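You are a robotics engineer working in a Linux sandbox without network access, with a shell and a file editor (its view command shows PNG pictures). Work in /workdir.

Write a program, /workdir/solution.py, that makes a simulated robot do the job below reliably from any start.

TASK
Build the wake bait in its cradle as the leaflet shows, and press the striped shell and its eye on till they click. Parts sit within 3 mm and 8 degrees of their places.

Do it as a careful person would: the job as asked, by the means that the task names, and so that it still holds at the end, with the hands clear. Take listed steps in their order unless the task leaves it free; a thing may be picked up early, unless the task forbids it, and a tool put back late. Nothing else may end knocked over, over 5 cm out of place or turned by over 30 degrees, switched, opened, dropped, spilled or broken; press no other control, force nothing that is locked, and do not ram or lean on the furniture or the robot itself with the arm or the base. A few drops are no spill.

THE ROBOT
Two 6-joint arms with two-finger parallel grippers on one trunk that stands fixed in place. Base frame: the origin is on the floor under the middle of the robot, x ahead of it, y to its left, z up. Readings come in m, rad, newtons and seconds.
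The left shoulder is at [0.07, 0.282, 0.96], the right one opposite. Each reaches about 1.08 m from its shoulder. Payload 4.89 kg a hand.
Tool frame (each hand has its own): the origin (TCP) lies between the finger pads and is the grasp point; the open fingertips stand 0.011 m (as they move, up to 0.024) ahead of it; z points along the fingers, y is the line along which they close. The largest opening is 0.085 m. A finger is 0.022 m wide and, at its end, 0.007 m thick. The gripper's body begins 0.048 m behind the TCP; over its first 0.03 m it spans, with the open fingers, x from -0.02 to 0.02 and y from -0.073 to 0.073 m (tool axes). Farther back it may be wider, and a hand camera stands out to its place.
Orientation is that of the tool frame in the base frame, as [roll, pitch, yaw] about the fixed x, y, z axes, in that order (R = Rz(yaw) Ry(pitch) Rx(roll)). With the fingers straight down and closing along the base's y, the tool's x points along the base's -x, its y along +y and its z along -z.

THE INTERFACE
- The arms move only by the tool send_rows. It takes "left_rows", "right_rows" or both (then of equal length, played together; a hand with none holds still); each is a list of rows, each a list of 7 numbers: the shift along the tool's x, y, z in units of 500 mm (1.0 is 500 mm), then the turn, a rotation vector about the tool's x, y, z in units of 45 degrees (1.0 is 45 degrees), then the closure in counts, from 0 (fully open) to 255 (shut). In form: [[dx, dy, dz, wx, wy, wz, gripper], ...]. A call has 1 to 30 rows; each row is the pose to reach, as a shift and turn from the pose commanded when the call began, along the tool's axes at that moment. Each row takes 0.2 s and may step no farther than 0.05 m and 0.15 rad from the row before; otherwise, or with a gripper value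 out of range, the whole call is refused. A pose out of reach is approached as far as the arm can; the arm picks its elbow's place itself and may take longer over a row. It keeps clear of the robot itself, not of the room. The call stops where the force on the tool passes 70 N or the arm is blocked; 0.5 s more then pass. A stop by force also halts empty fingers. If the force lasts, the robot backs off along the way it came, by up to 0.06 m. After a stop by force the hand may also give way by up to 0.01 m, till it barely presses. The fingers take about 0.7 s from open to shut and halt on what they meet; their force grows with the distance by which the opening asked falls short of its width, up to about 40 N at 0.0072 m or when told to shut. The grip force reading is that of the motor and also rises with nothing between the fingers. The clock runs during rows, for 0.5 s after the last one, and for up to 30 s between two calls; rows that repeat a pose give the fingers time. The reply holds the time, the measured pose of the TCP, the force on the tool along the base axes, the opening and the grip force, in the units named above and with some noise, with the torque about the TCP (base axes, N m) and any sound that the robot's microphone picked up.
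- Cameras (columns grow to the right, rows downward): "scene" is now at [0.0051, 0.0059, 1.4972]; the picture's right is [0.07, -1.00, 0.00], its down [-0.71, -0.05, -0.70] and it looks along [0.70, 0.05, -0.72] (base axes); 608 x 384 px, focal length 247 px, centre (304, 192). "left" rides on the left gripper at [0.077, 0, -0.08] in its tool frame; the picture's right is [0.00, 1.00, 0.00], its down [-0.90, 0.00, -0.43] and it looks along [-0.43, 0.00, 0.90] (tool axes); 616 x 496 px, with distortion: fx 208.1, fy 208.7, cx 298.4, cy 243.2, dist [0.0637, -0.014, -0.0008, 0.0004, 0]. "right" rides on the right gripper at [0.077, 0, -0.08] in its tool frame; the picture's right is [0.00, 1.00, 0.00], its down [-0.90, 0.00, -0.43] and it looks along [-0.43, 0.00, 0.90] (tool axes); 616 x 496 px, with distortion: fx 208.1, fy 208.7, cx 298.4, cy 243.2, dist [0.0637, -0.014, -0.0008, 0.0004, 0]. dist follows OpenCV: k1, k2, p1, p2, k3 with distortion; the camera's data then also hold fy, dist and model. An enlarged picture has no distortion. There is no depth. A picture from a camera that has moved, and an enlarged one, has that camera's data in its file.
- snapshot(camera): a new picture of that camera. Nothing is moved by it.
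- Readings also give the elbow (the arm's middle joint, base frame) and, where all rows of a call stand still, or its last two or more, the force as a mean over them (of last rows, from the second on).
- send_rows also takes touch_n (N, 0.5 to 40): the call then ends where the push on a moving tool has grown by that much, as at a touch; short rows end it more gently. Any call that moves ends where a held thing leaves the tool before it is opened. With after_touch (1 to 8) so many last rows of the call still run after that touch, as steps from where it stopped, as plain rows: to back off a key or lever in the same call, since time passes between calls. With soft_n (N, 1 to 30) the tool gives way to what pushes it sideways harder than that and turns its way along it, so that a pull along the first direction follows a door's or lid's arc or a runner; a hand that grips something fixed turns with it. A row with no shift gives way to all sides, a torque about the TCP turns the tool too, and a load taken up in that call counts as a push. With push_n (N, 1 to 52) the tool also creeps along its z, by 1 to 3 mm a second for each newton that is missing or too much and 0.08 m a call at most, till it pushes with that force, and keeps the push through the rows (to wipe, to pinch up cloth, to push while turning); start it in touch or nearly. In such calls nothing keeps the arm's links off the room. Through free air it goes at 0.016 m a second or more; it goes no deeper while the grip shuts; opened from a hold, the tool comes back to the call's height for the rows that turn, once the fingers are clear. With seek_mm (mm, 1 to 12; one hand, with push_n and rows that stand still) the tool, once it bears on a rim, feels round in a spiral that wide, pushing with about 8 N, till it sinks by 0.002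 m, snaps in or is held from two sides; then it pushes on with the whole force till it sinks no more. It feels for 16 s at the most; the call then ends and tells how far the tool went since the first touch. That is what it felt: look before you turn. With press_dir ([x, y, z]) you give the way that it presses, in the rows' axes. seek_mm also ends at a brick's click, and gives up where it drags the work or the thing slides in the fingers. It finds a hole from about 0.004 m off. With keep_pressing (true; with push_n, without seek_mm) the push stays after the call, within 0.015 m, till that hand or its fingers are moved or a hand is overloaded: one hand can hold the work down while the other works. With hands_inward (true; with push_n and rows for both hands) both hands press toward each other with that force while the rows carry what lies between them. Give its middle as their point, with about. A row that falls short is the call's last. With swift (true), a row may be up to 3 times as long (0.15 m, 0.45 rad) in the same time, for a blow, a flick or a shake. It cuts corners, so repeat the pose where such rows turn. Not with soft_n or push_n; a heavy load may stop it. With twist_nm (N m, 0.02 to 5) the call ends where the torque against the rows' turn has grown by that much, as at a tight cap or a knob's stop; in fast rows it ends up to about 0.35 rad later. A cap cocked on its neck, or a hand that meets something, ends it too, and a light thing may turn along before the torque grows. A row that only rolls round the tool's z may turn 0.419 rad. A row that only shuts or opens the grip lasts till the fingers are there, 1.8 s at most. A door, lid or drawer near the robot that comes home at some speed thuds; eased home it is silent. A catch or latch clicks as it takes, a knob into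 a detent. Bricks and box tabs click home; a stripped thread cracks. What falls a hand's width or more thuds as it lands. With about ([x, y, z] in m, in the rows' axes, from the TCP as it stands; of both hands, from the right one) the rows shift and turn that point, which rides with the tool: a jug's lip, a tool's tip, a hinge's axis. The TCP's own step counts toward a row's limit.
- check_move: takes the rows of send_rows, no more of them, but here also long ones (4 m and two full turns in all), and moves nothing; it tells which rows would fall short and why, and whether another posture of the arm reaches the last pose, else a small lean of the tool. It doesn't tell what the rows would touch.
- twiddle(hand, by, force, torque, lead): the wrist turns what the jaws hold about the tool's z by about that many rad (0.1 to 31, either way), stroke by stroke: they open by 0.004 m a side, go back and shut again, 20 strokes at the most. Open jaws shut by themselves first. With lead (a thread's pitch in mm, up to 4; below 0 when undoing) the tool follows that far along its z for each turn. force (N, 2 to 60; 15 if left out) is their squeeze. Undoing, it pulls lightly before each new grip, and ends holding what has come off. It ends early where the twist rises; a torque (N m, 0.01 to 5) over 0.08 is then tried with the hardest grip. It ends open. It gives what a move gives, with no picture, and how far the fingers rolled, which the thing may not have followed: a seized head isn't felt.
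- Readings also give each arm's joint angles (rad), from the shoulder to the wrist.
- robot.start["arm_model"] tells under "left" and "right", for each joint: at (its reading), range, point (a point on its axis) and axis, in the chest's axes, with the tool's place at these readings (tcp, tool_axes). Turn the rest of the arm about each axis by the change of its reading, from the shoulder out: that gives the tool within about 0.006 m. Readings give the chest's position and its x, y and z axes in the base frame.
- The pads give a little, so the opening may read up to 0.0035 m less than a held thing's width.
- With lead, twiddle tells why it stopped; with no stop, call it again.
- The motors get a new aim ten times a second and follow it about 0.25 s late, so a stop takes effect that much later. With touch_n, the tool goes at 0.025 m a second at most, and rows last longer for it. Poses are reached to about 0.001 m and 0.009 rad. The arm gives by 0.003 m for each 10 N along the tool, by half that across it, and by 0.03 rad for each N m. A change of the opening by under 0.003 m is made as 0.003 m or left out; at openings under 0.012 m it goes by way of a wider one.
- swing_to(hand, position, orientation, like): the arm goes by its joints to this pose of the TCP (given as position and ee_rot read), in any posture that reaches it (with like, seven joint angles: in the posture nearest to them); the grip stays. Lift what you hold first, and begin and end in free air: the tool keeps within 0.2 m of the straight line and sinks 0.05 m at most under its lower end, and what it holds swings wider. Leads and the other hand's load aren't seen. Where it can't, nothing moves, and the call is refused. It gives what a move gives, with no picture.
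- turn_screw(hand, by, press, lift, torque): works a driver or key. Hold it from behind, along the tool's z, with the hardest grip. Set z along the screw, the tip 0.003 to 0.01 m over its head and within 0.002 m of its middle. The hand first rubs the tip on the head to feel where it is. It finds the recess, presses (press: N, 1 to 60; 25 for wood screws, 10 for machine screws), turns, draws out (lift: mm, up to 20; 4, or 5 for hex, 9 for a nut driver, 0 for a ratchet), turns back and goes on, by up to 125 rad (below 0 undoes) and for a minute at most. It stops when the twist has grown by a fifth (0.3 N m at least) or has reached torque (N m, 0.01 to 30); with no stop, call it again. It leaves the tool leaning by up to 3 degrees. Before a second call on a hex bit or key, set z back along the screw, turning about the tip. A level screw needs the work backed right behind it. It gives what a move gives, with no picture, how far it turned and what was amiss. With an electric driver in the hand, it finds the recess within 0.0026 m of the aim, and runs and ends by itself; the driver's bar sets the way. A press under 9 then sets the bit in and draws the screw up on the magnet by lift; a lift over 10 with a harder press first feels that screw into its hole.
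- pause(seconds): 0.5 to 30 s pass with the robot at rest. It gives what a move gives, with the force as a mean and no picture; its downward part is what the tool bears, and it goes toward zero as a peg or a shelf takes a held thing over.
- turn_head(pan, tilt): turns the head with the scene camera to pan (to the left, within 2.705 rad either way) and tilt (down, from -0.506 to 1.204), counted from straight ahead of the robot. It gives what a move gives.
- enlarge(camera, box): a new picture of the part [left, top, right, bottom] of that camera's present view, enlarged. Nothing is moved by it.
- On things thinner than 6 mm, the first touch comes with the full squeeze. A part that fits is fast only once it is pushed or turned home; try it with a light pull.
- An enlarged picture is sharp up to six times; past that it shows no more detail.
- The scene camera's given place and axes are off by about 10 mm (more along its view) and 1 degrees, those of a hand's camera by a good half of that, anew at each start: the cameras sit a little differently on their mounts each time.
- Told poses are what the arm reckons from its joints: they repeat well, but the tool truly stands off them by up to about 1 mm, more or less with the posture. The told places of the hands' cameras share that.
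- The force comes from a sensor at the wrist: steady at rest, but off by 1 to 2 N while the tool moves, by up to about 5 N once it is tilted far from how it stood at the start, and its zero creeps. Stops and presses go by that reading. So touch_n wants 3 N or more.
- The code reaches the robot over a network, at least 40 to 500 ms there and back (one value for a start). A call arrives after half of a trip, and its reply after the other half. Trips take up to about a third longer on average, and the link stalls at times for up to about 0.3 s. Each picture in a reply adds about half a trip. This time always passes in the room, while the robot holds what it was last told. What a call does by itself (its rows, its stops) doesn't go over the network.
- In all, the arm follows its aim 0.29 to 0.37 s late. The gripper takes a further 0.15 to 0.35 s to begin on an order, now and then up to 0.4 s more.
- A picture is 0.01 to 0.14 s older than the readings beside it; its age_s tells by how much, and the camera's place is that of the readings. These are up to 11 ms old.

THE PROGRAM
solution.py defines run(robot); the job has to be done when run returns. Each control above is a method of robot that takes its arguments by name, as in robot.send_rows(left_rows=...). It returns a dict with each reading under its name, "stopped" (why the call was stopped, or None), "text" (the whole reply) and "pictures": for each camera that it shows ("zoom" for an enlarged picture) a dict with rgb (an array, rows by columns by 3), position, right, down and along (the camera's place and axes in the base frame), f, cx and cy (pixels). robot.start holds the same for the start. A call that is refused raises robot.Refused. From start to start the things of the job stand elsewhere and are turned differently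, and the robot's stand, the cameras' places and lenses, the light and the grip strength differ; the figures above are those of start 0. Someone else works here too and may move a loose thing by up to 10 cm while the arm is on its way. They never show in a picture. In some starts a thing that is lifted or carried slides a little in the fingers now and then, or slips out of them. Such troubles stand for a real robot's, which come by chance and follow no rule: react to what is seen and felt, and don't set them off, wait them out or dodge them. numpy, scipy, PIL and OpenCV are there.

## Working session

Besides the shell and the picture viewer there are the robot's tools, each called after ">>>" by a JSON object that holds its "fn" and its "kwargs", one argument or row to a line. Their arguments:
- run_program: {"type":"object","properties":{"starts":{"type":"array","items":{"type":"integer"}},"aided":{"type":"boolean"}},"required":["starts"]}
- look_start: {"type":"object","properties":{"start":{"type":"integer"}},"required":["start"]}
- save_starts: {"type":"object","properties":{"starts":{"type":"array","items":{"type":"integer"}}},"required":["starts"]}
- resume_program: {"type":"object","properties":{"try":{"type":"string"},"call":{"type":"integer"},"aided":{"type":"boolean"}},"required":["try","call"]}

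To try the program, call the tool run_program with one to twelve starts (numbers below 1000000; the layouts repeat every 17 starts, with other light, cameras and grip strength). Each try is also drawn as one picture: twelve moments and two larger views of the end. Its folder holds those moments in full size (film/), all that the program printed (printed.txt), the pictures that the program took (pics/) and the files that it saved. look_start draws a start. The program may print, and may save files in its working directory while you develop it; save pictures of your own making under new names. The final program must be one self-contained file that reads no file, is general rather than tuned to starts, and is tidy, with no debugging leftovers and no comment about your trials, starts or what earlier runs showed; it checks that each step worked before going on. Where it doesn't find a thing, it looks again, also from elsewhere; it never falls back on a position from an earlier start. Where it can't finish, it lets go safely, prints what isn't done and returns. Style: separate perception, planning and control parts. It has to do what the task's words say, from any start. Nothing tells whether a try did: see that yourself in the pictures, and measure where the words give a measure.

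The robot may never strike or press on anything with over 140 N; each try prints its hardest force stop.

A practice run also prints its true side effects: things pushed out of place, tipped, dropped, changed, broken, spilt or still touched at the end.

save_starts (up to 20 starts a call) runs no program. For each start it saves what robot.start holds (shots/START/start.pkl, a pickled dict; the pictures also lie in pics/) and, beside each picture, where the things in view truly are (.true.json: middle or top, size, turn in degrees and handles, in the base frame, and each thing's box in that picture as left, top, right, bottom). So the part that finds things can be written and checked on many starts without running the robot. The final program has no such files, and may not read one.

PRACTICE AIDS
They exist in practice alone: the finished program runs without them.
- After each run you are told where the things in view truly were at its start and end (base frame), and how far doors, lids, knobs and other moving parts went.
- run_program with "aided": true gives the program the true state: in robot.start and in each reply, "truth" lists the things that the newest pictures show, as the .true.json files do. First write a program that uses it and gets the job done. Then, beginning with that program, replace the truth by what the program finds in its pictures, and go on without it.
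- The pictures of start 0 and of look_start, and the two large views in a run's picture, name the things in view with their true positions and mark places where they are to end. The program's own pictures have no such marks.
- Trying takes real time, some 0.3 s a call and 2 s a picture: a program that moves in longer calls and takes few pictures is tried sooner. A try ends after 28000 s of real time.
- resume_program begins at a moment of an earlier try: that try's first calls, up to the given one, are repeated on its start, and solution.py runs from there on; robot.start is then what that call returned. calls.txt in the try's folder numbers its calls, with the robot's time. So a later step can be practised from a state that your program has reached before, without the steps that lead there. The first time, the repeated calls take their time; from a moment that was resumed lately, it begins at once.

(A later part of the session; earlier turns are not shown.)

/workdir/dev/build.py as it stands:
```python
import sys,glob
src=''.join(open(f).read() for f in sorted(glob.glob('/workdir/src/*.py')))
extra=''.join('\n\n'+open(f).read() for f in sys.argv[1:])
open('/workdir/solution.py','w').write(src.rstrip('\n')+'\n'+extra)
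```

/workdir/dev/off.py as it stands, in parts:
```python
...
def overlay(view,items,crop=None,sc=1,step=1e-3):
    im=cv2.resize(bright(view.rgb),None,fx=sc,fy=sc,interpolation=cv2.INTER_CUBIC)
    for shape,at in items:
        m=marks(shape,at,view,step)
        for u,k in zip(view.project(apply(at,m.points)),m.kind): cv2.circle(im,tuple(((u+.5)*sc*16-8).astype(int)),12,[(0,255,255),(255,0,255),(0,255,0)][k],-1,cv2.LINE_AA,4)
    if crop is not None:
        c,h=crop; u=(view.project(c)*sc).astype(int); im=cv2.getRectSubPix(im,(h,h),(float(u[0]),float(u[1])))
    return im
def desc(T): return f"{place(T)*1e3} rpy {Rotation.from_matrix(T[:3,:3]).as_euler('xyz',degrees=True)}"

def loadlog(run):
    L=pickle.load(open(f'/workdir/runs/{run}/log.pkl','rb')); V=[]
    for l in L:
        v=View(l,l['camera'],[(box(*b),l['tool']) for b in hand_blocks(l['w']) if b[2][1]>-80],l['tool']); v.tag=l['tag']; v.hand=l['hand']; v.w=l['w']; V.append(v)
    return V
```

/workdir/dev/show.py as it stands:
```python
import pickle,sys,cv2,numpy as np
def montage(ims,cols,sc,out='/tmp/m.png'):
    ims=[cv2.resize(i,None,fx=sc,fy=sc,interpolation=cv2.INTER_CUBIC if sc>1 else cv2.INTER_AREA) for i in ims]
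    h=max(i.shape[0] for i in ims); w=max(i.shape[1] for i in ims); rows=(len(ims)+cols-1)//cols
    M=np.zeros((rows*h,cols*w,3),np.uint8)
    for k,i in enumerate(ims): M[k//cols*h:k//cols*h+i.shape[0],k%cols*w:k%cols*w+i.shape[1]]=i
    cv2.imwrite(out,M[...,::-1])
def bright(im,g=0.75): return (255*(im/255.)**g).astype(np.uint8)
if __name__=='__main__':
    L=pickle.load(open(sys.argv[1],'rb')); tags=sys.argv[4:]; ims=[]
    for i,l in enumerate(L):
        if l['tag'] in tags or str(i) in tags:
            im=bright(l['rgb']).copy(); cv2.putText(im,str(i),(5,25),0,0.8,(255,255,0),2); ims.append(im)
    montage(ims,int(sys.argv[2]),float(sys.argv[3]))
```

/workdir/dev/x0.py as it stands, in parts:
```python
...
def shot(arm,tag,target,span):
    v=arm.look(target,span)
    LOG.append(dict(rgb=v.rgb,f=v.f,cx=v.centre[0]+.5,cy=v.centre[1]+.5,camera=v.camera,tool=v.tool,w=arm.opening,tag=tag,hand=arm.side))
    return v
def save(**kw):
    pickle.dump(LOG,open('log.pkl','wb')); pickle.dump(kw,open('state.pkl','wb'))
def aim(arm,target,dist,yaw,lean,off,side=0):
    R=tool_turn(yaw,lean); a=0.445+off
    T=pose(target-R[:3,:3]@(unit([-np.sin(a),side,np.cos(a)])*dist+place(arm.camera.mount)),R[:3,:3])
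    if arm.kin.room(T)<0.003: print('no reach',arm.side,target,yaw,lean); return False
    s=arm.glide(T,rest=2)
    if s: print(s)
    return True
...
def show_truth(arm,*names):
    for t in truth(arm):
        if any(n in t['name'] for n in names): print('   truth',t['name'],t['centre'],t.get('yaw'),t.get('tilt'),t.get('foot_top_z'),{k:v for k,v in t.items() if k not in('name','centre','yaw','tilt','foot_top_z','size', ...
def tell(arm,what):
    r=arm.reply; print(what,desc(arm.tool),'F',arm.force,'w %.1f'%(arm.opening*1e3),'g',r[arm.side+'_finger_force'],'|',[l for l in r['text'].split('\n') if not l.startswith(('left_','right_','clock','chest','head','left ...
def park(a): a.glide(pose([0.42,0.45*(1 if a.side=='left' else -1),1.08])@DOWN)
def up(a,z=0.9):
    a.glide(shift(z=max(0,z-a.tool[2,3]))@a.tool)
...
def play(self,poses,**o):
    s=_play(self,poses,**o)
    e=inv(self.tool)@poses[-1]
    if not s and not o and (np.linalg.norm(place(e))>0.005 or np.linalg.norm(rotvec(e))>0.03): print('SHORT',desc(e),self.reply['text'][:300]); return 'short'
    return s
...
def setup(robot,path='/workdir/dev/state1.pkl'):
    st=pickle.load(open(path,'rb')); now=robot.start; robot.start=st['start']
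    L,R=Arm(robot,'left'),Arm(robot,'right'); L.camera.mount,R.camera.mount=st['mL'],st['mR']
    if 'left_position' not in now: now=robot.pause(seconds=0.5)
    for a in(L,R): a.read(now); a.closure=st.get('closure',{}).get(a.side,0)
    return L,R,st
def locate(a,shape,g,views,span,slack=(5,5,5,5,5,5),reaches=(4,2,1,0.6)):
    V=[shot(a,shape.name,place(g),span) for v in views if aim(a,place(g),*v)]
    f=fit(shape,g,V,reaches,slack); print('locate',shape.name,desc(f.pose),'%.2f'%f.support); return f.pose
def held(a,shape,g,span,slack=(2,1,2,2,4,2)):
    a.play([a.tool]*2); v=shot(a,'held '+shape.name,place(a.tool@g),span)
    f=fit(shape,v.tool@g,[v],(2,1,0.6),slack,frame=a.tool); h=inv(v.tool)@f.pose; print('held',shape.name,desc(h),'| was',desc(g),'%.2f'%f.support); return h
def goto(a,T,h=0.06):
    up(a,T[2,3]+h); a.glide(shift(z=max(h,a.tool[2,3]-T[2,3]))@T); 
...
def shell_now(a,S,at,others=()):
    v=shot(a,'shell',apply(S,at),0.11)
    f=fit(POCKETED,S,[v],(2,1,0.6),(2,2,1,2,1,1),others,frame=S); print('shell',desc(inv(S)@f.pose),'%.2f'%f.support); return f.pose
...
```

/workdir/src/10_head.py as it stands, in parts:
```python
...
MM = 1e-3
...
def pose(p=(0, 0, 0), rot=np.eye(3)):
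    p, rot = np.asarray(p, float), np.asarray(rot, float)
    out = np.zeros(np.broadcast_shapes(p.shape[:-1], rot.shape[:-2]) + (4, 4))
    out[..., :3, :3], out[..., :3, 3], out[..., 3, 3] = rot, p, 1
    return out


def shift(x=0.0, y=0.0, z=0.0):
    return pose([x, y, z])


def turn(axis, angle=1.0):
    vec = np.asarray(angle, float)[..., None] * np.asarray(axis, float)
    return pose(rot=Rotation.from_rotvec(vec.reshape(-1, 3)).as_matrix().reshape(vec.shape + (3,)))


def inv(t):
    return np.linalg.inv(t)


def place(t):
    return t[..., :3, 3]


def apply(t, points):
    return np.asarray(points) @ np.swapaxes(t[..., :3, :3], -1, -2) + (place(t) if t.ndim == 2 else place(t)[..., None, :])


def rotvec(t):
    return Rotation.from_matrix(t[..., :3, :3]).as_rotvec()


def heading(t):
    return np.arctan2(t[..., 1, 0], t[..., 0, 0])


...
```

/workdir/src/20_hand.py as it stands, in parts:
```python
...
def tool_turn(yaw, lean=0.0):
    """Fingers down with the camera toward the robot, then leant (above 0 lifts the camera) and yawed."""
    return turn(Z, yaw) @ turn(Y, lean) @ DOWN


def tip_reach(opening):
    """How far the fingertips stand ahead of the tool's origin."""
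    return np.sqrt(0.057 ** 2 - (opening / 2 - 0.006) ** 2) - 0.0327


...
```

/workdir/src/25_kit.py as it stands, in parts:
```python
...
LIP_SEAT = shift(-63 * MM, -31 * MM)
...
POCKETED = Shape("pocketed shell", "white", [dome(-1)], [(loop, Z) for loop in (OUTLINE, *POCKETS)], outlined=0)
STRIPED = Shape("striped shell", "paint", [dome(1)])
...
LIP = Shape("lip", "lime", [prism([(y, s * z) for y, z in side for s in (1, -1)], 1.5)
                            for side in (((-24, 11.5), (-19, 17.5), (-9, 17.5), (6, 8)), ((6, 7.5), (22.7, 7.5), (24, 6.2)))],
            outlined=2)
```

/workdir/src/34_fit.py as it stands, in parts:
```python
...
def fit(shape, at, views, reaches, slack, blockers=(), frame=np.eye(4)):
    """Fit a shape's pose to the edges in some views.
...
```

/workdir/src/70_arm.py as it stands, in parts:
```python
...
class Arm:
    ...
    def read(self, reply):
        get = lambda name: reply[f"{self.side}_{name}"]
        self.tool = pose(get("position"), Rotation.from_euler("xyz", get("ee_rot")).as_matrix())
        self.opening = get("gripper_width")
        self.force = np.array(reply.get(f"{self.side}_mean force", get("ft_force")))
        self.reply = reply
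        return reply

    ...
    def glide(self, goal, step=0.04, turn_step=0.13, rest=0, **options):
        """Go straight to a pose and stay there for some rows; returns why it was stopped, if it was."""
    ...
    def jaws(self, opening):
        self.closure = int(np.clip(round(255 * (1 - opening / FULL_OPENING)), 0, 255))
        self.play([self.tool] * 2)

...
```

>>> {"fn": "run_program", "kwargs": {
  "starts": [1,2],
  "aided": true
}}

```text
start 1: the program ran to its end; ended at 249 s after 194 calls; force stops 0; side effects: none; picture: runs/014_start1/film.png
truly, at the start (base frame, m): lure cradle middle [0.736, 0.025, 0.764], turned -90.0 degrees; pocketed lure shell middle [0.891, 0.155, 0.758], turned -88.0 degrees; ballast slug middle [0.682, 0.314, 0.749], turned 82.0 degrees; rattle ball middle [0.671, 0.205, 0.767], turned -90.0 degrees; ballast slug middle [0.645, -0.021, 0.758], turned 158.0 degrees; rattle ball middle [0.721, 0.205, 0.767], turned -90.0 degrees; ballast slug middle [0.669, 0.239, 0.758], turned -146.0 degrees; rattle ball middle [0.771, 0.205, 0.767], turned -90.0 degrees; hook hanger middle [0.885, -0.222, 0.758], turned 86.0 degrees; hook hanger middle [0.819, -0.038, 0.758], turned 95.0 degrees; hook hanger middle [0.832, 0.052, 0.758], turned 130.0 degrees; hook hanger middle [0.635, -0.213, 0.758], turned 25.0 degrees; diving lip middle [0.73, -0.22, 0.768], turned -90.0 degrees; striped lure shell middle [0.891, -0.085, 0.758], turned -92.0 degrees; lure eye middle [0.778, -0.183, 0.756], turned 37.0 degrees; teal t-shirt middle [0.776, 0.464, 0.779], its own corners (two of the hem, then the upper outer ends) [[0.771, 0.383, 0.746], [0.753, 0.459, 0.745], [0.874, 0.48, 0.745], [0.703, 0.403, 0.747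]], the middle of its top edge [0.829, 0.555, 0.746], 17% lying open
truly, at the end (base frame, m): lure cradle middle [0.736, 0.025, 0.764], turned -90.0 degrees; pocketed lure shell middle [0.891, 0.155, 0.758], turned -88.0 degrees; ballast slug middle [0.682, 0.314, 0.749], turned 82.0 degrees; rattle ball middle [0.671, 0.205, 0.767], turned -90.0 degrees; ballast slug middle [0.645, -0.021, 0.758], turned 158.0 degrees; rattle ball middle [0.721, 0.205, 0.767], turned -90.0 degrees; ballast slug middle [0.669, 0.239, 0.758], turned -146.0 degrees; rattle ball middle [0.771, 0.205, 0.767], turned -90.0 degrees; hook hanger middle [0.885, -0.222, 0.758], turned 86.0 degrees; hook hanger middle [0.819, -0.038, 0.758], turned 95.0 degrees; hook hanger middle [0.832, 0.052, 0.758], turned 130.0 degrees; hook hanger middle [0.635, -0.213, 0.758], turned 25.0 degrees; diving lip middle [0.73, -0.22, 0.768], turned -90.0 degrees; striped lure shell middle [0.891, -0.085, 0.758], turned -92.0 degrees; lure eye middle [0.778, -0.183, 0.756], turned 37.0 degrees; wake bait kit board middle [0.796, 0.025, 0.752], turned -90.0 degrees
0.   0.   0.   0.   0.   0.   0.   0.   0.   0.   0.   0.   0. ]]
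left 1
[[0.  0.  0.  0.1 0.1 0.1 0.1 0.  0.  0.  0.  0.1 0.1 0.1 0.1 0.2]
 [0.  0.  0.  1.  1.  1.  1.  1.8 1.8 1.8 1.8 2.9 2.9 2.9 2.8 4. ]
 [0.  0.  0.  0.2 0.1 0.1 0.1 0.3 0.2 0.2 0.2 0.4 0.4 0.4 0.4 0.4]
 [0.  0.  0.  0.  0.  0.  0.  0.  0.  0.  0.  0.  0.  0.  0.  0. ]
 [0.  0.  0.  0.  0.  0.  0.  0.  0.  0.  0.  0.  0.  0.  0.  0. ]
 [0.  0.  0.  0.  0.  0.  0.  0.  0.  0.  0.  0.  0.  0.  0.  0. ]]
left 2
[[ 0.   0.2  0.2  0.2  0.2  0.   0.   0.   0.3  0.3  0.3  0.   0.1  0.1  0.2  0.2]
 [ 0.  -0.1 -0.1 -0.1 -0.1 -0.1 -0.1 -0.1 -0.1 -0.1 -0.1 -0.1 -0.1 -0.1  0.9  0.9]
 [ 0.   1.   0.9  0.9  0.9  1.8  1.8  1.8  2.9  2.8  2.8  3.8  3.7  3.7  4.9  4.8]
 [ 0.   0.   0.   0.   0.   0.   0.   0.   0.   0.   0.   0.   0.   0.   0.   0. ]
 [ 0.   0.   0.   0.   0.   0.   0.   0.   0.   0.   0.   0.   0.   0.   0.   0. ]
 [ 0.   0.   0.   0.   0.   0.   0.   0.   0.   0.   0.   0.   0.   0.   0.   0. ]]
left 3
[[ 0.   0.1  0.   0.   0.   0.   0.   0.   0.   0.   0.1  0.1  0.   0.1  0.1  0.1]
 [ 0.  -0.1 -0.1 -0.1 -0.1 -0.1 -0.2 -0.2 -0.2 -0.2 -0.2 -0.2 -0.2 -0.2 -0.3 -0.3]
 [ 0.   0.   0.   0.   0.   0.   0.1  0.1  0.1  0.1  0.1  0.1  0.1  0.1  0.2  0.2]
 [ 0.   8.8  9.4  8.8  8.8  9.4 17.2 17.2 17.2 16.6 25.  25.  25.  25.  34.7 34.7]
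 [ 0.  -2.3 -0.7 -2.3 -2.3 -0.7 -2.7 -2.7 -2.7 -1.5 -1.9 -1.9 -1.9 -1.9 -1.8 -1.8]
 [ 0.  -0.6 -1.5 -0.6 -0.6 -1.5  0.   0.   0.  -0.4  0.2  0.2  0.2  0.2  0.3  0.3]]
left 4
[[ 0.   0.   0.   0.   0.   0.1  0.1  0.1  0.1  0.3  0.2  0.2  0.2  0.2  0.3  0.3]
 [ 0.   0.   0.   0.   0.   0.   0.   0.   0.   0.   0.   0.   0.   0.   0.   0. ]
 [ 0.   0.   0.   0.   0.  -0.1  0.   0.   0.  -0.1  0.   0.   0.   0.  -0.1  0. ]
 [ 0.  -0.3 -0.3 -0.3 -0.3  1.3  1.3  1.3  1.3  1.   1.   1.   1.   1.  -0.  -0. ]
 [ 0.   7.7  7.7  7.7  7.7 17.6 17.6 17.6 17.6 25.3 25.3 25.3 25.3 25.3 34.2 34.2]
 [ 0.  -0.8 -0.8 -0.8 -0.8 -0.9 -0.9 -0.9 -0.9 -0.7 -0.7 -0.7 -0.7 -0.7 -0.  -0. ]]
left 5
[[ 0.   0.   0.   0.   0.   0.   0.  -0.1 -0.1  0.  -0.1 -0.1 -0.1 -0.1 -0.1 -0.1]
 [ 0.   0.1  0.   0.   0.   0.   0.1  0.   0.   0.   0.1  0.1  0.1  0.1  0.1  0.1]
 [ 0.   0.1  0.1  0.1  0.1  0.1  0.1  0.   0.   0.1  0.1  0.1  0.1  0.1  0.1  0.1]
 [ 0.  -0.1 -0.1 -0.1 -0.1 -0.1 -0.3 -0.3 -0.3 -0.3 -0.4 -0.4 -0.4 -0.4 -0.4 -0.6]
 [ 0.   0.2  0.2  0.2  0.2  0.2  0.3  0.3  0.3  0.3  0.4  0.4  0.4  0.4  0.4  0.6]
 [ 0.   9.   9.   9.   9.   9.  18.  18.  18.  18.  26.  26.  26.  26.  26.  35. ]]

start 2: the program ran to its end; ended at 229 s after 194 calls; force stops 0; side effects: none; picture: runs/014_start2/film.png
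truly, at the start (base frame, m): lure cradle middle [0.786, 0.025, 0.764], turned -90.0 degrees; pocketed lure shell middle [0.925, 0.17, 0.758], turned 63.0 degrees; ballast slug middle [0.696, 0.179, 0.758], turned -89.0 degrees; rattle ball middle [0.721, 0.205, 0.767], turned -90.0 degrees; ballast slug middle [0.751, 0.303, 0.758], turned -15.0 degrees; rattle ball middle [0.771, 0.205, 0.767], turned -90.0 degrees; ballast slug middle [0.845, 0.295, 0.758], turned 40.0 degrees; rattle ball middle [0.821, 0.205, 0.767], turned -90.0 degrees; hook hanger middle [0.856, -0.211, 0.762], turned -42.0 degrees; hook hanger middle [0.977, 0.034, 0.758], turned -13.0 degrees; hook hanger middle [0.872, -0.118, 0.758], turned 124.0 degrees; hook hanger middle [0.689, -0.028, 0.758], turned 29.0 degrees; diving lip middle [0.78, -0.22, 0.768], turned -90.0 degrees; striped lure shell middle [0.948, -0.12, 0.758], turned 83.0 degrees; lure eye middle [0.758, -0.196, 0.756], turned 110.0 degrees
truly, at the end (base frame, m): lure cradle middle [0.786, 0.025, 0.764], turned -90.0 degrees; pocketed lure shell middle [0.925, 0.17, 0.758], turned 63.0 degrees; ballast slug middle [0.696, 0.179, 0.758], turned -89.0 degrees; rattle ball middle [0.721, 0.205, 0.767], turned -90.0 degrees; ballast slug middle [0.751, 0.303, 0.758], turned -15.0 degrees; rattle ball middle [0.771, 0.205, 0.767], turned -90.0 degrees; ballast slug middle [0.845, 0.295, 0.758], turned 40.0 degrees; rattle ball middle [0.821, 0.205, 0.767], turned -90.0 degrees; hook hanger middle [0.856, -0.211, 0.762], turned -42.0 degrees; hook hanger middle [0.977, 0.034, 0.758], turned -13.0 degrees; hook hanger middle [0.872, -0.118, 0.758], turned 124.0 degrees; hook hanger middle [0.689, -0.028, 0.758], turned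 29.0 degrees; diving lip middle [0.78, -0.22, 0.768], turned -90.0 degrees; striped lure shell middle [0.948, -0.12, 0.758], turned 83.0 degrees; lure eye middle [0.758, -0.196, 0.756], turned 110.0 degrees; wake bait kit board middle [0.846, 0.025, 0.752], turned -90.0 degrees
0.   0.  -0.1  0.   0.  -0.1 -0.5 -0.5 -0.5 -0.5 -0.1 -0.1]
 [ 0.   0.9  0.9  0.9  0.9  0.9  1.9  1.9  1.9  1.9  2.7  2.7  2.7  2.7  3.9  3.9]
 [ 0.  -0.3 -0.3 -0.3 -0.3 -0.3 -0.3 -0.3 -0.3 -0.3 -0.2 -0.2 -0.2 -0.2  0.  -0.1]
 [ 0.   0.   0.   0.   0.   0.   0.   0.   0.   0.   0.1 -0.9 -0.9 -0.9 -0.9 -0.9]
 [ 0.   0.   0.   0.   0.   0.   0.   0.   0.   0.   0.2  0.4  0.4  0.4  0.4  0.4]
 [ 0.   0.   0.   0.   0.   0.   0.   0.   0.   0.   0.9  0.   0.   0.   0.   0. ]]
left 2
[[ 0.   0.   0.   0.  -0.2 -0.2 -0.2 -0.2 -0.2 -0.2 -0.2 -0.2 -0.2 -0.2 -0.1 -0.2]
 [ 0.  -0.2 -0.3 -0.3 -0.2 -0.2 -0.2  0.9  0.7  0.7  0.8  0.8  0.8  0.7  0.7  0.7]
 [ 0.   1.1  1.   1.   1.9  1.8  1.8  3.   2.9  2.9  3.7  3.7  3.7  4.8  4.8  4.8]
 [ 0.   0.   0.   0.   0.   0.   0.   1.3  1.3  1.3  1.3  1.3  1.3  1.3  1.3  1.3]
 [ 0.   0.   0.   0.   0.   0.   0.   0.6  0.6  0.6  0.6  0.6  0.6  0.6  0.6  0.6]
 [ 0.   0.   0.   0.   0.   0.   0.   1.4 -0.6 -0.6 -0.6 -0.6 -0.6 -0.6 -0.6 -0.6]]
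left 3
[[ 0.   0.   0.   0.1  0.1  0.1  0.1  0.1  0.1  0.1  0.1  0.1  0.3  0.2  0.2  0.2]
 [ 0.   0.   0.  -0.1 -0.1 -0.1 -0.1 -0.1 -0.2 -0.2 -0.2 -0.2  0.6  0.7  0.7  0.7]
 [ 0.   0.   0.   0.1  0.1  0.1  0.1  0.1  0.2  0.1  0.1  0.1  0.4  0.4  0.4  0.4]
 [ 0.   0.   0.   8.4  7.5  7.5  7.5  7.5 16.5 16.5 16.5 16.5 26.2 26.2 26.2 26.2]
 [ 0.   0.   0.  -0.4 -0.1 -0.1 -0.1 -0.1  1.2  1.2  1.2  1.2  1.2  1.2  1.2  1.2]
 [ 0.   0.   0.  -0.4  1.6  1.6  1.6  1.6  1.2  1.2  1.2  1.2  0.4  0.4  0.4  0.4]]
left 4
[[ 0.   0.   0.1  0.1  0.1  0.2  0.2  0.2  0.2  0.2  0.3  0.3  0.3  0.3  0.4  0.4]
 [ 0.   0.  -0.2 -0.1 -0.1 -0.1 -0.1 -0.1 -0.1 -0.1 -0.1 -0.1 -0.1 -0.1 -0.1 -0.1]
 [ 0.   0.  -0.1  0.   0.   0.   0.   0.   0.   0.   0.   0.   0.   0.   0.   0. ]
 [ 0.   0.   5.   4.4  4.4  3.5  3.5  3.5  3.5  3.5  3.5  3.5  3.5  3.5  3.7  3.7]
 [ 0.   0.   7.6  6.   6.  14.9 14.9 14.9 14.9 14.9 23.4 23.4 23.4 23.4 32.8 32.8]
 [ 0.   0.   1.3  0.3  0.3  1.   1.   1.   1.   1.   0.8  0.8  0.8  0.8  1.   1. ]]
left 5
[[ 0.   0.   0.   0.   0.   0.   0.  -0.1  0.   0.   0.  -0.1 -0.1 -0.1 -0.1 -0.1]
 [ 0.   0.   0.   0.1  0.1  0.1  0.1  0.1  0.1  0.1  0.1  0.1  0.1  0.1  0.1  0.1]
 [ 0.   0.   0.   0.   0.   0.   0.   0.   0.   0.   0.   0.   0.   0.   0.   0. ]
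 [ 0.   0.   0.  -1.1 -1.1 -1.1 -1.1 -1.2 -1.2 -1.2 -1.2 -1.2 -1.4 -1.4 -1.4 -1.4]
 [ 0.   0.   0.   0.5  0.5  0.5  0.5  0.6  0.6  0.6  0.6  0.6  0.8  0.8  0.8  0.8]
 [ 0.   0.   0.   9.   9.   9.   9.  18.  18.  18.  18.  18.  26.  26.  26.  26. ]]
```

```bash
cd /workdir && cat runs/014_start1/printed.txt | sed 's/  */ /g'; head -21 runs/014_start2/printed.txt | sed 's/  */ /g'
```

```text
right 0
[[ 0. 1. 1. 1. 2.1 2.1 2.1 3. 3. 3. 3.9 3.9 3.9 5. 5. 4.9]
 [ 0. 0.1 0.1 0.1 -0.2 -0.2 -0.1 -0.1 -0.1 -0.1 -0.3 -0.3 -0.3 0. 0. 0. ]
 [ 0. 0. 0.1 0.1 0. 0. 0. 0.2 0.2 0.2 -0.1 0. 0. -0.3 -0.2 -0.2]
 [ 0. 0. 0. 0. 0. 0. 0. 0. 0. 0. 0. 0. 0. 0. 0. 0. ]
 [ 0. 0. 0. 0. 0. 0. 0. 0. 0. 0. 0. 0. 0. 0. 0. 0. ]
 [ 0. 0. 0. 0. 0. 0. 0. 0. 0. 0. 0. 0. 0. 0. 0. 0. ]]
right 1
[[ 0. 0.1 0.2 0.2 0.2 0.1 0.1 0.1 0.2 0.2 0.2 0.2 0.3 0.3 0.3 -0.1]
 [ 0. 0. 0.9 0.8 0.8 1.9 1.8 1.8 2.9 2.8 2.8 2.9 3.9 4. 3.9 5.1]
 [ 0. 0. 0. 0. 0. 0.3 0.3 0.3 0.3 0.4 0.4 0.4 0. 0.1 0.1 0.2]
 [ 0. 0. 0. 0. 0. 0. 0. 0. 0. 0. 0. 0. 0. 0. 0. 0. ]
 [ 0. 0. 0. 0. 0. 0. 0. 0. 0. 0. 0. 0. 0. 0. 0. 0. ]
 [ 0. 0. 0. 0. 0. 0. 0. 0. 0. 0. 0. 0. 0. 0. 0. 0. ]]
right 2
[[ 0. 0. 0.2 0.2 0.2 0.1 0.1 0.1 0. 0. 0. 0. 0. 0. 0. 0.2]
 [ 0. 0. 0. 0. 0. -0.2 -0.2 -0.2 -0.1 -0.1 -0.1 -0.2 -0.2 -0.2 -0.2 -0.1]
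 [ 0. 0. 0.7 0.6 0.6 1.9 1.8 1.8 2.8 2.7 2.7 4. 3.9 3.9 3.9 4.9]
 [ 0. 0. 0. 0. 0. 0. 0. 0. 0. 0. 0. 0. 0. 0. 0. 0. ]
 [ 0. 0. 0. 0. 0. 0. 0. 0. 0. 0. 0. 0. 0. 0. 0. 0. ]
 [ 0. 0. 0. 0. 0. 0. 0. 0. 0. 0. 0. 0. 0. 0. 0. 0. ]]
right 3
[[ 0. 0. 0. 0. 0. 0. 0. 0. 0. 0. 0. 0. 0. 0. 0. 0. ]
 [ 0. -0.1 -0.1 -0.1 -0.1 -0.1 -0.2 -0.2 -0.2 -0.2 -0.3 -0.3 -0.3 -0.3 -0.3 -0.4]
 [ 0. 0. 0. 0. 0. 0. 0.1 0. 0. 0. 0.1 0. 0. 0. 0. 0.1]
 [ 0. 9.1 9.1 9.1 9.1 9.1 16. 16. 16. 16. 25.8 25.8 25.8 25.8 25.8 34.7]
 [ 0. 1.8 1.8 1.8 1.8 1.8 -0.3 -0.3 -0.3 -0.3 -1.4 -1.4 -1.4 -1.4 -1.4 0.3]
 [ 0. 0. 0. 0. 0. 0. 0. 0. 0. 0. 0.1 0.1 0.1 0.1 0.1 0.2]]
right 4
[[ 0. 0. 0.1 0.1 0.1 0.1 0.1 0.1 0.1 0.3 0.2 0.2 0.2 0.2 0.2 0.3]
 [ 0. 0.1 0.1 0.1 0.1 0. 0.1 0.1 0.1 0.1 0.1 0.1 0.1 0.1 0. 0.1]
 [ 0. -0.1 0. 0. 0. -0.1 0. 0. 0. 0. 0. 0. 0. 0. 0. 0. ]
 [ 0. -1.4 -1.4 -1.4 -1.4 0. 0. 0. 0. 0.6 0.6 0.6 0.6 0.6 -0.2 -0.2]
 [ 0. 7.9 7.9 7.9 7.9 16.8 16.8 16.8 16.8 25.3 25.3 25.3 25.3 25.3 34.5 34.5]
 [ 0. -0.1 -0.1 -0.1 -0.1 -0.3 -0.3 -0.3 -0.3 -1.4 -1.4 -1.4 -1.4 -1.4 -0.6 -0.6]]
right 5
[[ 0. 0. 0. 0. 0. 0. 0. 0. 0. 0. 0. 0. 0. 0. 0. 0. ]
 [ 0. 0. 0. 0. 0. 0. 0. 0. 0. 0. 0. 0. 0. 0. 0. 0. ]
 [ 0. 0. 0. 0. 0. 0. 0. -0.1 0. 0. 0. 0. 0. 0. 0. 0. ]
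 [ 0. 0. 0.8 0.8 0.8 0.8 0.8 -0.3 -0.3 -0.3 -0.3 0.5 0.5 0.5 0.5 0.5]
 [ 0. 0. 0.5 0.5 0.5 0.5 0.5 0.3 0.3 0.3 0.3 0.7 0.7 0.7 0.7 0.7]
 [ 0. 0. 9. 9. 9. 9. 9. 17. 17. 17. 17. 26. 26. 26. 26. 26. ]]
left 0
[[ 0. 0.9 0.9 0.9 1.8 1.8 1.8 2.8 2.8 2.8 3.6 3.6 3.6 4.8 4.8 4.8]
 [ 0. 0. 0. 0. -0.3 -0.3 -0.3 0.8 0.8 0.8 0.7 0.7 0.7 1. 1. 1. ]
 [ 0. 0. 0. 0. 0. 0. 0. 0. 0. 0. -0.2 -0.1 -0.1 -0.3 -0.2 -0.2]
 [ 0. 0. 0. 0. 0. 0. 0. 0. 0. 0. 0. 0. 0. 0. 0. 0. ]
 [ 0. 0. 0. 0. 0. 0. 0. 0. 0. 0. 0. 0. 0. 0. 0. 0. ]
 [ 0. 0. 0. 0. 0. 0. 0. 0. 0. 0. 0. 0. 0. 0. 0. 0. ]]
left 1
[[0. 0. 0. 0.1 0.1 0.1 0.1 0. 0. 0. 0. 0.1 0.1 0.1 0.1 0.2]
 [0. 0. 0. 1. 1. 1. 1. 1.8 1.8 1.8 1.8 2.9 2.9 2.9 2.8 4. ]
 [0. 0. 0. 0.2 0.1 0.1 0.1 0.3 0.2 0.2 0.2 0.4 0.4 0.4 0.4 0.4]
 [0. 0. 0. 0. 0. 0. 0. 0. 0. 0. 0. 0. 0. 0. 0. 0. ]
 [0. 0. 0. 0. 0. 0. 0. 0. 0. 0. 0. 0. 0. 0. 0. 0. ]
 [0. 0. 0. 0. 0. 0. 0. 0. 0. 0. 0. 0. 0. 0. 0. 0. ]]
left 2
[[ 0. 0.2 0.2 0.2 0.2 0. 0. 0. 0.3 0.3 0.3 0. 0.1 0.1 0.2 0.2]
 [ 0. -0.1 -0.1 -0.1 -0.1 -0.1 -0.1 -0.1 -0.1 -0.1 -0.1 -0.1 -0.1 -0.1 0.9 0.9]
 [ 0. 1. 0.9 0.9 0.9 1.8 1.8 1.8 2.9 2.8 2.8 3.8 3.7 3.7 4.9 4.8]
 [ 0. 0. 0. 0. 0. 0. 0. 0. 0. 0. 0. 0. 0. 0. 0. 0. ]
 [ 0. 0. 0. 0. 0. 0. 0. 0. 0. 0. 0. 0. 0. 0. 0. 0. ]
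 [ 0. 0. 0. 0. 0. 0. 0. 0. 0. 0. 0. 0. 0. 0. 0. 0. ]]
left 3
[[ 0. 0.1 0. 0. 0. 0. 0. 0. 0. 0. 0.1 0.1 0. 0.1 0.1 0.1]
 [ 0. -0.1 -0.1 -0.1 -0.1 -0.1 -0.2 -0.2 -0.2 -0.2 -0.2 -0.2 -0.2 -0.2 -0.3 -0.3]
 [ 0. 0. 0. 0. 0. 0. 0.1 0.1 0.1 0.1 0.1 0.1 0.1 0.1 0.2 0.2]
 [ 0. 8.8 9.4 8.8 8.8 9.4 17.2 17.2 17.2 16.6 25. 25. 25. 25. 34.7 34.7]
 [ 0. -2.3 -0.7 -2.3 -2.3 -0.7 -2.7 -2.7 -2.7 -1.5 -1.9 -1.9 -1.9 -1.9 -1.8 -1.8]
 [ 0. -0.6 -1.5 -0.6 -0.6 -1.5 0. 0. 0. -0.4 0.2 0.2 0.2 0.2 0.3 0.3]]
left 4
[[ 0. 0. 0. 0. 0. 0.1 0.1 0.1 0.1 0.3 0.2 0.2 0.2 0.2 0.3 0.3]
 [ 0. 0. 0. 0. 0. 0. 0. 0. 0. 0. 0. 0. 0. 0. 0. 0. ]
 [ 0. 0. 0. 0. 0. -0.1 0. 0. 0. -0.1 0. 0. 0. 0. -0.1 0. ]
 [ 0. -0.3 -0.3 -0.3 -0.3 1.3 1.3 1.3 1.3 1. 1. 1. 1. 1. -0. -0. ]
 [ 0. 7.7 7.7 7.7 7.7 17.6 17.6 17.6 17.6 25.3 25.3 25.3 25.3 25.3 34.2 34.2]
 [ 0. -0.8 -0.8 -0.8 -0.8 -0.9 -0.9 -0.9 -0.9 -0.7 -0.7 -0.7 -0.7 -0.7 -0. -0. ]]
left 5
[[ 0. 0. 0. 0. 0. 0. 0. -0.1 -0.1 0. -0.1 -0.1 -0.1 -0.1 -0.1 -0.1]
 [ 0. 0.1 0. 0. 0. 0. 0.1 0. 0. 0. 0.1 0.1 0.1 0.1 0.1 0.1]
 [ 0. 0.1 0.1 0.1 0.1 0.1 0.1 0. 0. 0.1 0.1 0.1 0.1 0.1 0.1 0.1]
 [ 0. -0.1 -0.1 -0.1 -0.1 -0.1 -0.3 -0.3 -0.3 -0.3 -0.4 -0.4 -0.4 -0.4 -0.4 -0.6]
 [ 0. 0.2 0.2 0.2 0.2 0.2 0.3 0.3 0.3 0.3 0.4 0.4 0.4 0.4 0.4 0.6]
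 [ 0. 9. 9. 9. 9. 9. 18. 18. 18. 18. 26. 26. 26. 26. 26. 35. ]]
right 0
[[ 0. 1.1 1.1 1.1 1.9 1.9 1.9 3.2 3.2 3.2 3.2 4.3 4.2 4.2 5.2 5.1]
 [ 0. -0.2 -0.2 -0.2 -0.1 0. 0. -0.2 -0.2 -0.2 -0.2 0.1 0.1 0.1 0.2 0.3]
 [ 0. -0.2 -0.2 -0.2 0.1 0.2 0.1 -0.2 -0.1 -0.1 -0.1 -0.1 0. 0. -0.2 -0.1]
 [ 0. 0. 0. 0. 0. 0. 0. 0. 0. 0. 0. 0. 0. 0. 0. 0. ]
 [ 0. 0. 0. 0. 0. 0. 0. 0. 0. 0. 0. 0. 0. 0. 0. 0. ]
 [ 0. 0. 0. 0. 0. 0. 0. 0. 0. 0. 0. 0. 0. 0. 0. 0. ]]
right 1
[[ 0. 0. 0. -0.2 -0.2 -0.2 -0.2 -0.2 -0.2 -0.3 -0.2 -0.2 0.5 0.5 0.5 0.3]
 [ 0. 0.1 0.1 0.9 0.9 0.9 1.9 1.9 1.9 2.9 2.9 2.9 3.9 3.8 3.8 4.6]
 [ 0. 0. 0. 0.3 0.4 0.4 0. 0.1 0.1 0. 0.1 0.1 0.1 0.2 0.2 0.1]
 [ 0. 0. 0. 0. 0. 0. 0. 0. 0. 0. 0. 0. 0. 0. 0. 0. ]
 [ 0. 0. 0. 0. 0. 0. 0. 0. 0. 0. 0. 0. 0. 0. 0. 0. ]
 [ 0. 0. 0. 0. 0. 0. 0. 0. 0. 0. 0. 0. 0. 0. 0. 0. ]]
right 2
[[0. 0. 0.2 0.1 0.1 0.2 0.1 0.1 0.1 0. 0. 0. 0.1 0. 0. 0.3]
 [0. 0. 0.2 0.2 0.2 0.1 0.1 0.1 0. 0. 0. 0. 0.1 0.1 0.1 0. ]
 [0. 0. 0.9 0.8 0.8 1.9 1.8 1.8 2.9 2.9 2.9 2.9 4.1 4. 4. 4.8]
 [0. 0. 0. 0. 0. 0. 0. 0. 0. 0. 0. 0. 0. 0. 0. 0. ]
 [0. 0. 0. 0. 0. 0. 0. 0. 0. 0. 0. 0. 0. 0. 0. 0. ]
 [0. 0. 0. 0. 0. 0. 0. 0. 0. 0. 0. 0. 0. 0. 0. 0. ]]
```

```bash
cd /workdir && cat > /tmp/dome.py <<'E'
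exec(open('/workdir/dev/off.py').read())
V=loadlog('013_start1'); vs=[v for v in V if v.tag=='striped']; so=[v for v in V if v.tag=='socket']
g=shift(0.891,-0.085,0.748)@turn(Z,np.radians(-92))
f=fit(STRIPED,g,vs,(4,2,1,0.6),(5,5,2,1,1,3)); print(desc(f.pose),f.support)
P=f.pose
for v in vs: f=fit(STRIPED,P,[v],(1,0.6),(5,5,.1,.1,.1,3)); print(desc(inv(P)@f.pose),f.support)
montage([overlay(v,[(STRIPED,P)],step=2e-3) for v in vs]+[overlay(v,[(STRIPED,P)]) for v in so],4,0.75)
E
python3 /tmp/dome.py
```

```text
[891.932 -84.544 747.505] rpy [ -0.014  -0.001 -92.478] 0.6296888558461253
[-0.156  0.059 -0.005] rpy [-0.001  0.001 -0.017] 0.4607142857142857
[ 0.508  0.03  -0.002] rpy [-0.005 -0.006  0.128] 0.8570898190293876
[-0.142 -0.111 -0.004] rpy [-0.     0.016  0.057] 0.5717079323525683
[ 0.011 -0.048  0.015] rpy [-0.007  0.038 -0.002] 0.7192939842149805
```

View /tmp/m.png

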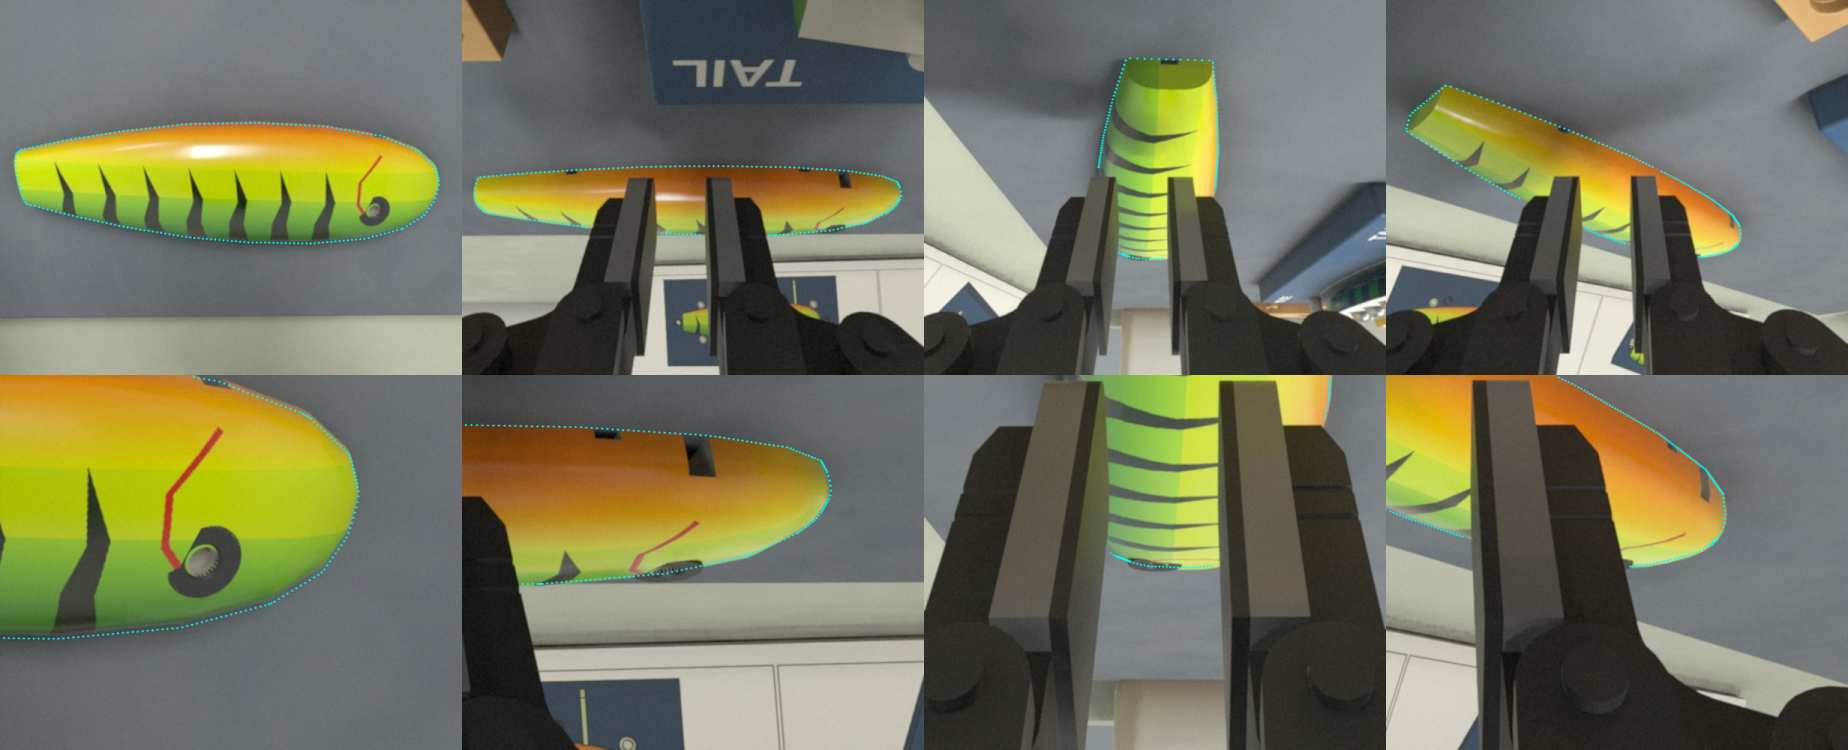

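```bash
cd /workdir && cat >> dev/x0.py <<'E'
def home_in(a,goal,points,tilt=0.015):
    steps=np.array(list(itertools.product(range(-2,3),repeat=3)))
    def cost(T): return (((apply(T,points)-apply(goal,points))[...,:2]**2).sum(-1)).mean(-1)+(tilt*np.linalg.norm(rotvec(T@inv(goal)),axis=-1))**2
    for i in range(4):
        q=np.radians(0.5); rot=(turn((np.round(rotvec(goal@inv(a.tool))/q)+steps)*q)@a.tool)[:,:3,:3]
        want=apply(goal,points).mean(0)-rot@points.mean(0)
        T=pose(place(a.tool)+np.round((want-place(a.tool))/MM)*MM,rot); c=cost(T)
        if np.sqrt(cost(a.tool))<np.sqrt(c.min())+0.1*MM and abs(a.tool[2,3]-goal[2,3])<0.8*MM: break
        a.play([T[c.argmin()]]*2)
    print('   home',i,(apply(a.tool,points)-apply(goal,points)).ravel()*1e3,np.degrees(rotvec(a.tool@inv(goal))))
E
cat > dev/x7.py <<'E'
def run(robot):
    L,R,st=setup(robot,'/workdir/runs/012_start1/state.pkl'); S=st['S']; up(L);park(L); a=R; a.jaws(0.085)
    g=shift(0.73,-0.22,0.768)@turn(Z,-np.pi/2)
    P=locate(a,LIP,g,[(0.17,-1.57,-0.4,0.1),(0.18,0,-0.1,-0.1)],0.08,(3,3,2,5,3,3),(3,1.5,0.8,0.5))
    T=pose(apply(P,[0,-0.01,0]))@shift(z=0.005+tip_reach(0.003))@tool_turn(heading(P)-np.pi/2)
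    a.jaws(0.014); goto(a,T); a.glide(T,step=0.01,rest=2); tell(a,'at grasp'); a.jaws(0); tell(a,'shut')
    h=inv(a.tool)@P; a.glide(shift(z=0.04)@a.tool,step=0.01); h=held(a,LIP,h,0.08,(2,1,2,1,3,1))
    seat=LIP_SEAT; T=S@seat@inv(h); goto(a,T); a.glide(shift(z=0.014)@T,rest=2); h=held(a,LIP,h,0.08,(2,1,2,1,3,1))
    S=shell_now(a,S,np.array([-0.05,0,0]))
    G=pose(apply(S,[-0.063,-0.015,0]))@turn(Z,heading(S))@shift(y=-0.0165); T=G@inv(h); pts=apply(h,np.array([[0,0.008,-0.0075],[0,0.024,-0.0075]]))
    a.glide(shift(z=0.009)@T,step=0.005); home_in(a,shift(z=0.009)@T,pts); f0=a.force
    a.glide(shift(z=-0.009)@a.tool,step=0.001,touch_n=4); tell(a,'touch'); print(desc(inv(G)@a.tool@h),a.force-f0)
    a.jaws(0.012); up(a,0.87); show_truth(a,'lip','pocketed'); a.jaws(0.085)
    g=shift(0.891,-0.085,0.748)@turn(Z,np.radians(-92)); e=apply(g,[-0.07,0.007,0.014])
    P=locate(a,STRIPED,g,[(0.2,0,-0.1,-0.3),(0.2,0,-0.55,0.2),(0.2,1.57,-0.55,0.2)],0.22,(5,5,2,1,1,3))
    for v in[(0.16,0,0,-0.4),(0.16,0,-0.3,0.1),(0.16,1.57,-0.3,0.1),(0.16,-1.2,0,0.1),(0.16,-2.3,0.2,0.2)]:
        if aim(a,e,*v): shot(a,'socket',e,0.06)
    st['S']=S; st['P']=P; st['closure']={x.side:x.closure for x in(L,R)}; save(**st)
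E
python3 dev/build.py dev/x0.py dev/x7.py
```

```text
(no output)
```

>>> {"fn": "resume_program", "kwargs": {
  "try": "012_start1",
  "call": 394,
  "aided": true
}}

```text
start 1: the program ran to its end; ended at 657 s after 45 calls; force stops 0; side effects: none; picture: runs/015_start1/film.png
truly, at the start (base frame, m): lure cradle middle [0.736, 0.025, 0.764], turned -90.0 degrees; pocketed lure shell middle [0.891, 0.155, 0.758], turned -88.0 degrees; ballast slug middle [0.682, 0.314, 0.749], turned 82.0 degrees; rattle ball middle [0.671, 0.205, 0.767], turned -90.0 degrees; ballast slug middle [0.645, -0.021, 0.758], turned 158.0 degrees; rattle ball middle [0.721, 0.205, 0.767], turned -90.0 degrees; ballast slug middle [0.669, 0.239, 0.758], turned -146.0 degrees; rattle ball middle [0.771, 0.205, 0.767], turned -90.0 degrees; hook hanger middle [0.885, -0.222, 0.758], turned 86.0 degrees; hook hanger middle [0.819, -0.038, 0.758], turned 95.0 degrees; hook hanger middle [0.832, 0.052, 0.758], turned 130.0 degrees; hook hanger middle [0.635, -0.213, 0.758], turned 25.0 degrees; diving lip middle [0.73, -0.22, 0.768], turned -90.0 degrees; striped lure shell middle [0.891, -0.085, 0.758], turned -92.0 degrees; lure eye middle [0.778, -0.183, 0.756], turned 37.0 degrees; teal t-shirt middle [0.776, 0.464, 0.779], its own corners (two of the hem, then the upper outer ends) [[0.771, 0.383, 0.746], [0.753, 0.459, 0.745], [0.874, 0.48, 0.745], [0.703, 0.403, 0.747]], the middle of its top edge [0.829, 0.555, 0.746], 17% lying open
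truly, at the end (base frame, m): lure cradle middle [0.736, 0.025, 0.764], turned -90.0 degrees; pocketed lure shell middle [0.736, 0.025, 0.774], turned -89.0 degrees; ballast slug middle [0.728, -0.001, 0.782], turned 80.0 degrees; rattle ball middle [0.746, 0.035, 0.783], turned 93.0 degrees; ballast slug middle [0.727, 0.046, 0.782], turned -110.0 degrees; rattle ball middle [0.745, 0.059, 0.783], turned 91.0 degrees; ballast slug middle [0.728, 0.023, 0.782], turned -146.0 degrees; rattle ball middle [0.746, 0.011, 0.783], turned 91.0 degrees; hook hanger middle [0.721, -0.027, 0.782], turned -179.0 degrees; hook hanger middle [0.715, 0.07, 0.782], turned -177.0 degrees; hook hanger middle [0.734, 0.115, 0.782], turned 92.0 degrees; hook hanger middle [0.737, -0.065, 0.782], turned -90.0 degrees; diving lip middle [0.704, 0.089, 0.787], turned -89.0 degrees; striped lure shell middle [0.891, -0.085, 0.758], turned -92.0 degrees; lure eye middle [0.778, -0.183, 0.756], turned 37.0 degrees; wake bait kit board middle [0.796, 0.025, 0.752], turned -90.0 degrees
locate lip [ 730.41 -219.87  767.05] rpy [ -0.69  -0.09 -90.11] 0.76
at grasp [ 720.4 -219.6  796.2] rpy [179.91   0.11   0.11] F [ 0.86  0.01 -0.03] w 14.0 g 0.0 | [] []
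shut [ 720.4 -219.8  796.3] rpy [179.79   0.11   0.  ] F [ 0.83 -0.42  0.14] w 3.2 g 35.9 | [] []
held lip [ 9.49  0.26 28.64] rpy [179.2   -0.09  89.88] | was [10.07 -0.03 29.23] rpy [179.43  -0.11  90.11] 0.99
held lip [ 9.6   0.18 28.45] rpy [179.4   -0.11  90.02] | was [ 9.49  0.26 28.64] rpy [179.2   -0.09  89.88] 0.93
shell [-1.06  0.55  0.06] rpy [-0.03  0.07 -0.39] 0.83
   home 1 [ 0.12  0.08 -0.05  0.12  0.01 -0.02] [-0.09 -0.09 -0.27]
touch [695.3  88.5 816. ] rpy [179.79  -0.92   0.4 ] F [ 1.1 -0.3  2.1] w 3.2 g 35.7 | ["stopped in row 7 (right hand): the force on the tool changed by as much as was asked; the commanded pose now lies on the row's line, as far along as the tool got"] []
[-0.5   0.93  6.88] rpy [ 0.31 -0.09 -0.39] [ 0.  -0.6  2.4]
   truth pocketed lure shell [0.736, 0.025, 0.774] -89.0 2 [0.764, 0.783] {}
   truth diving lip [0.704, 0.089, 0.787] -89.0 15 [0.764, 0.81] {}
locate striped shell [891.82 -85.27 747.44] rpy [ -0.17   0.07 -92.17] 0.55
no reach right [ 0.9  -0.02  0.76] 0 0
no reach right [ 0.9  -0.02  0.76] -1.2 0
```

```bash
cd /workdir && cat runs/015_start1/calls.txt | sed -n 395,425p | tr '\n' ';'; python3 - <<'E'
exec(open('/workdir/dev/off.py').read())
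V=loadlog('015_start1'); print([(i,v.tag) for i,v in enumerate(V)])
S=pickle.load(open('/workdir/runs/015_start1/state.pkl','rb'))['S']
h=pose([9.6e-3,.18e-3,28.45e-3],Rotation.from_euler('xyz',[179.4,-.11,90.02],degrees=True).as_matrix())
montage([overlay(V[i],[(LIP,V[i].tool@h),(POCKETED,S)],sc=1.5) for i in(3,4)]+[cv2.resize(bright(V[i].rgb),None,fx=1.5,fy=1.5) for i in(8,9)],2,1)
E
```

```text
395 567.1 s send_rows;396 571.9 s send_rows;397 573.8 s send_rows;398 576.1 s send_rows;399 580.5 s send_rows;400 580.8 s enlarge;401 585.4 s send_rows;402 585.7 s enlarge;403 588.2 s send_rows;404 589.3 s send_rows;405 594.1 s send_rows;406 596.0 s send_rows;407 598.9 s send_rows;408 600.5 s send_rows;409 602.4 s send_rows;410 603.7 s send_rows;411 603.9 s enlarge;412 605.2 s send_rows;413 607.6 s send_rows;414 609.3 s send_rows;415 610.6 s send_rows;416 610.8 s enlarge;417 611.3 s enlarge;418 612.6 s send_rows;419 613.8 s send_rows;420 616.0 s send_rows;421 617.7 s send_rows;422 618.9 s send_rows;423 619.2 s snapshot;424 621.5 s send_rows;425 626.4 s send_rows;[(0, 'lip'), (1, 'lip'), (2, 'held lip'), (3, 'held lip'), (4, 'shell'), (5, 'striped shell'), (6, 'striped shell'), (7, 'striped shell'), (8, 'socket'), (9, 'socket'), (10, 'socket')]
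```

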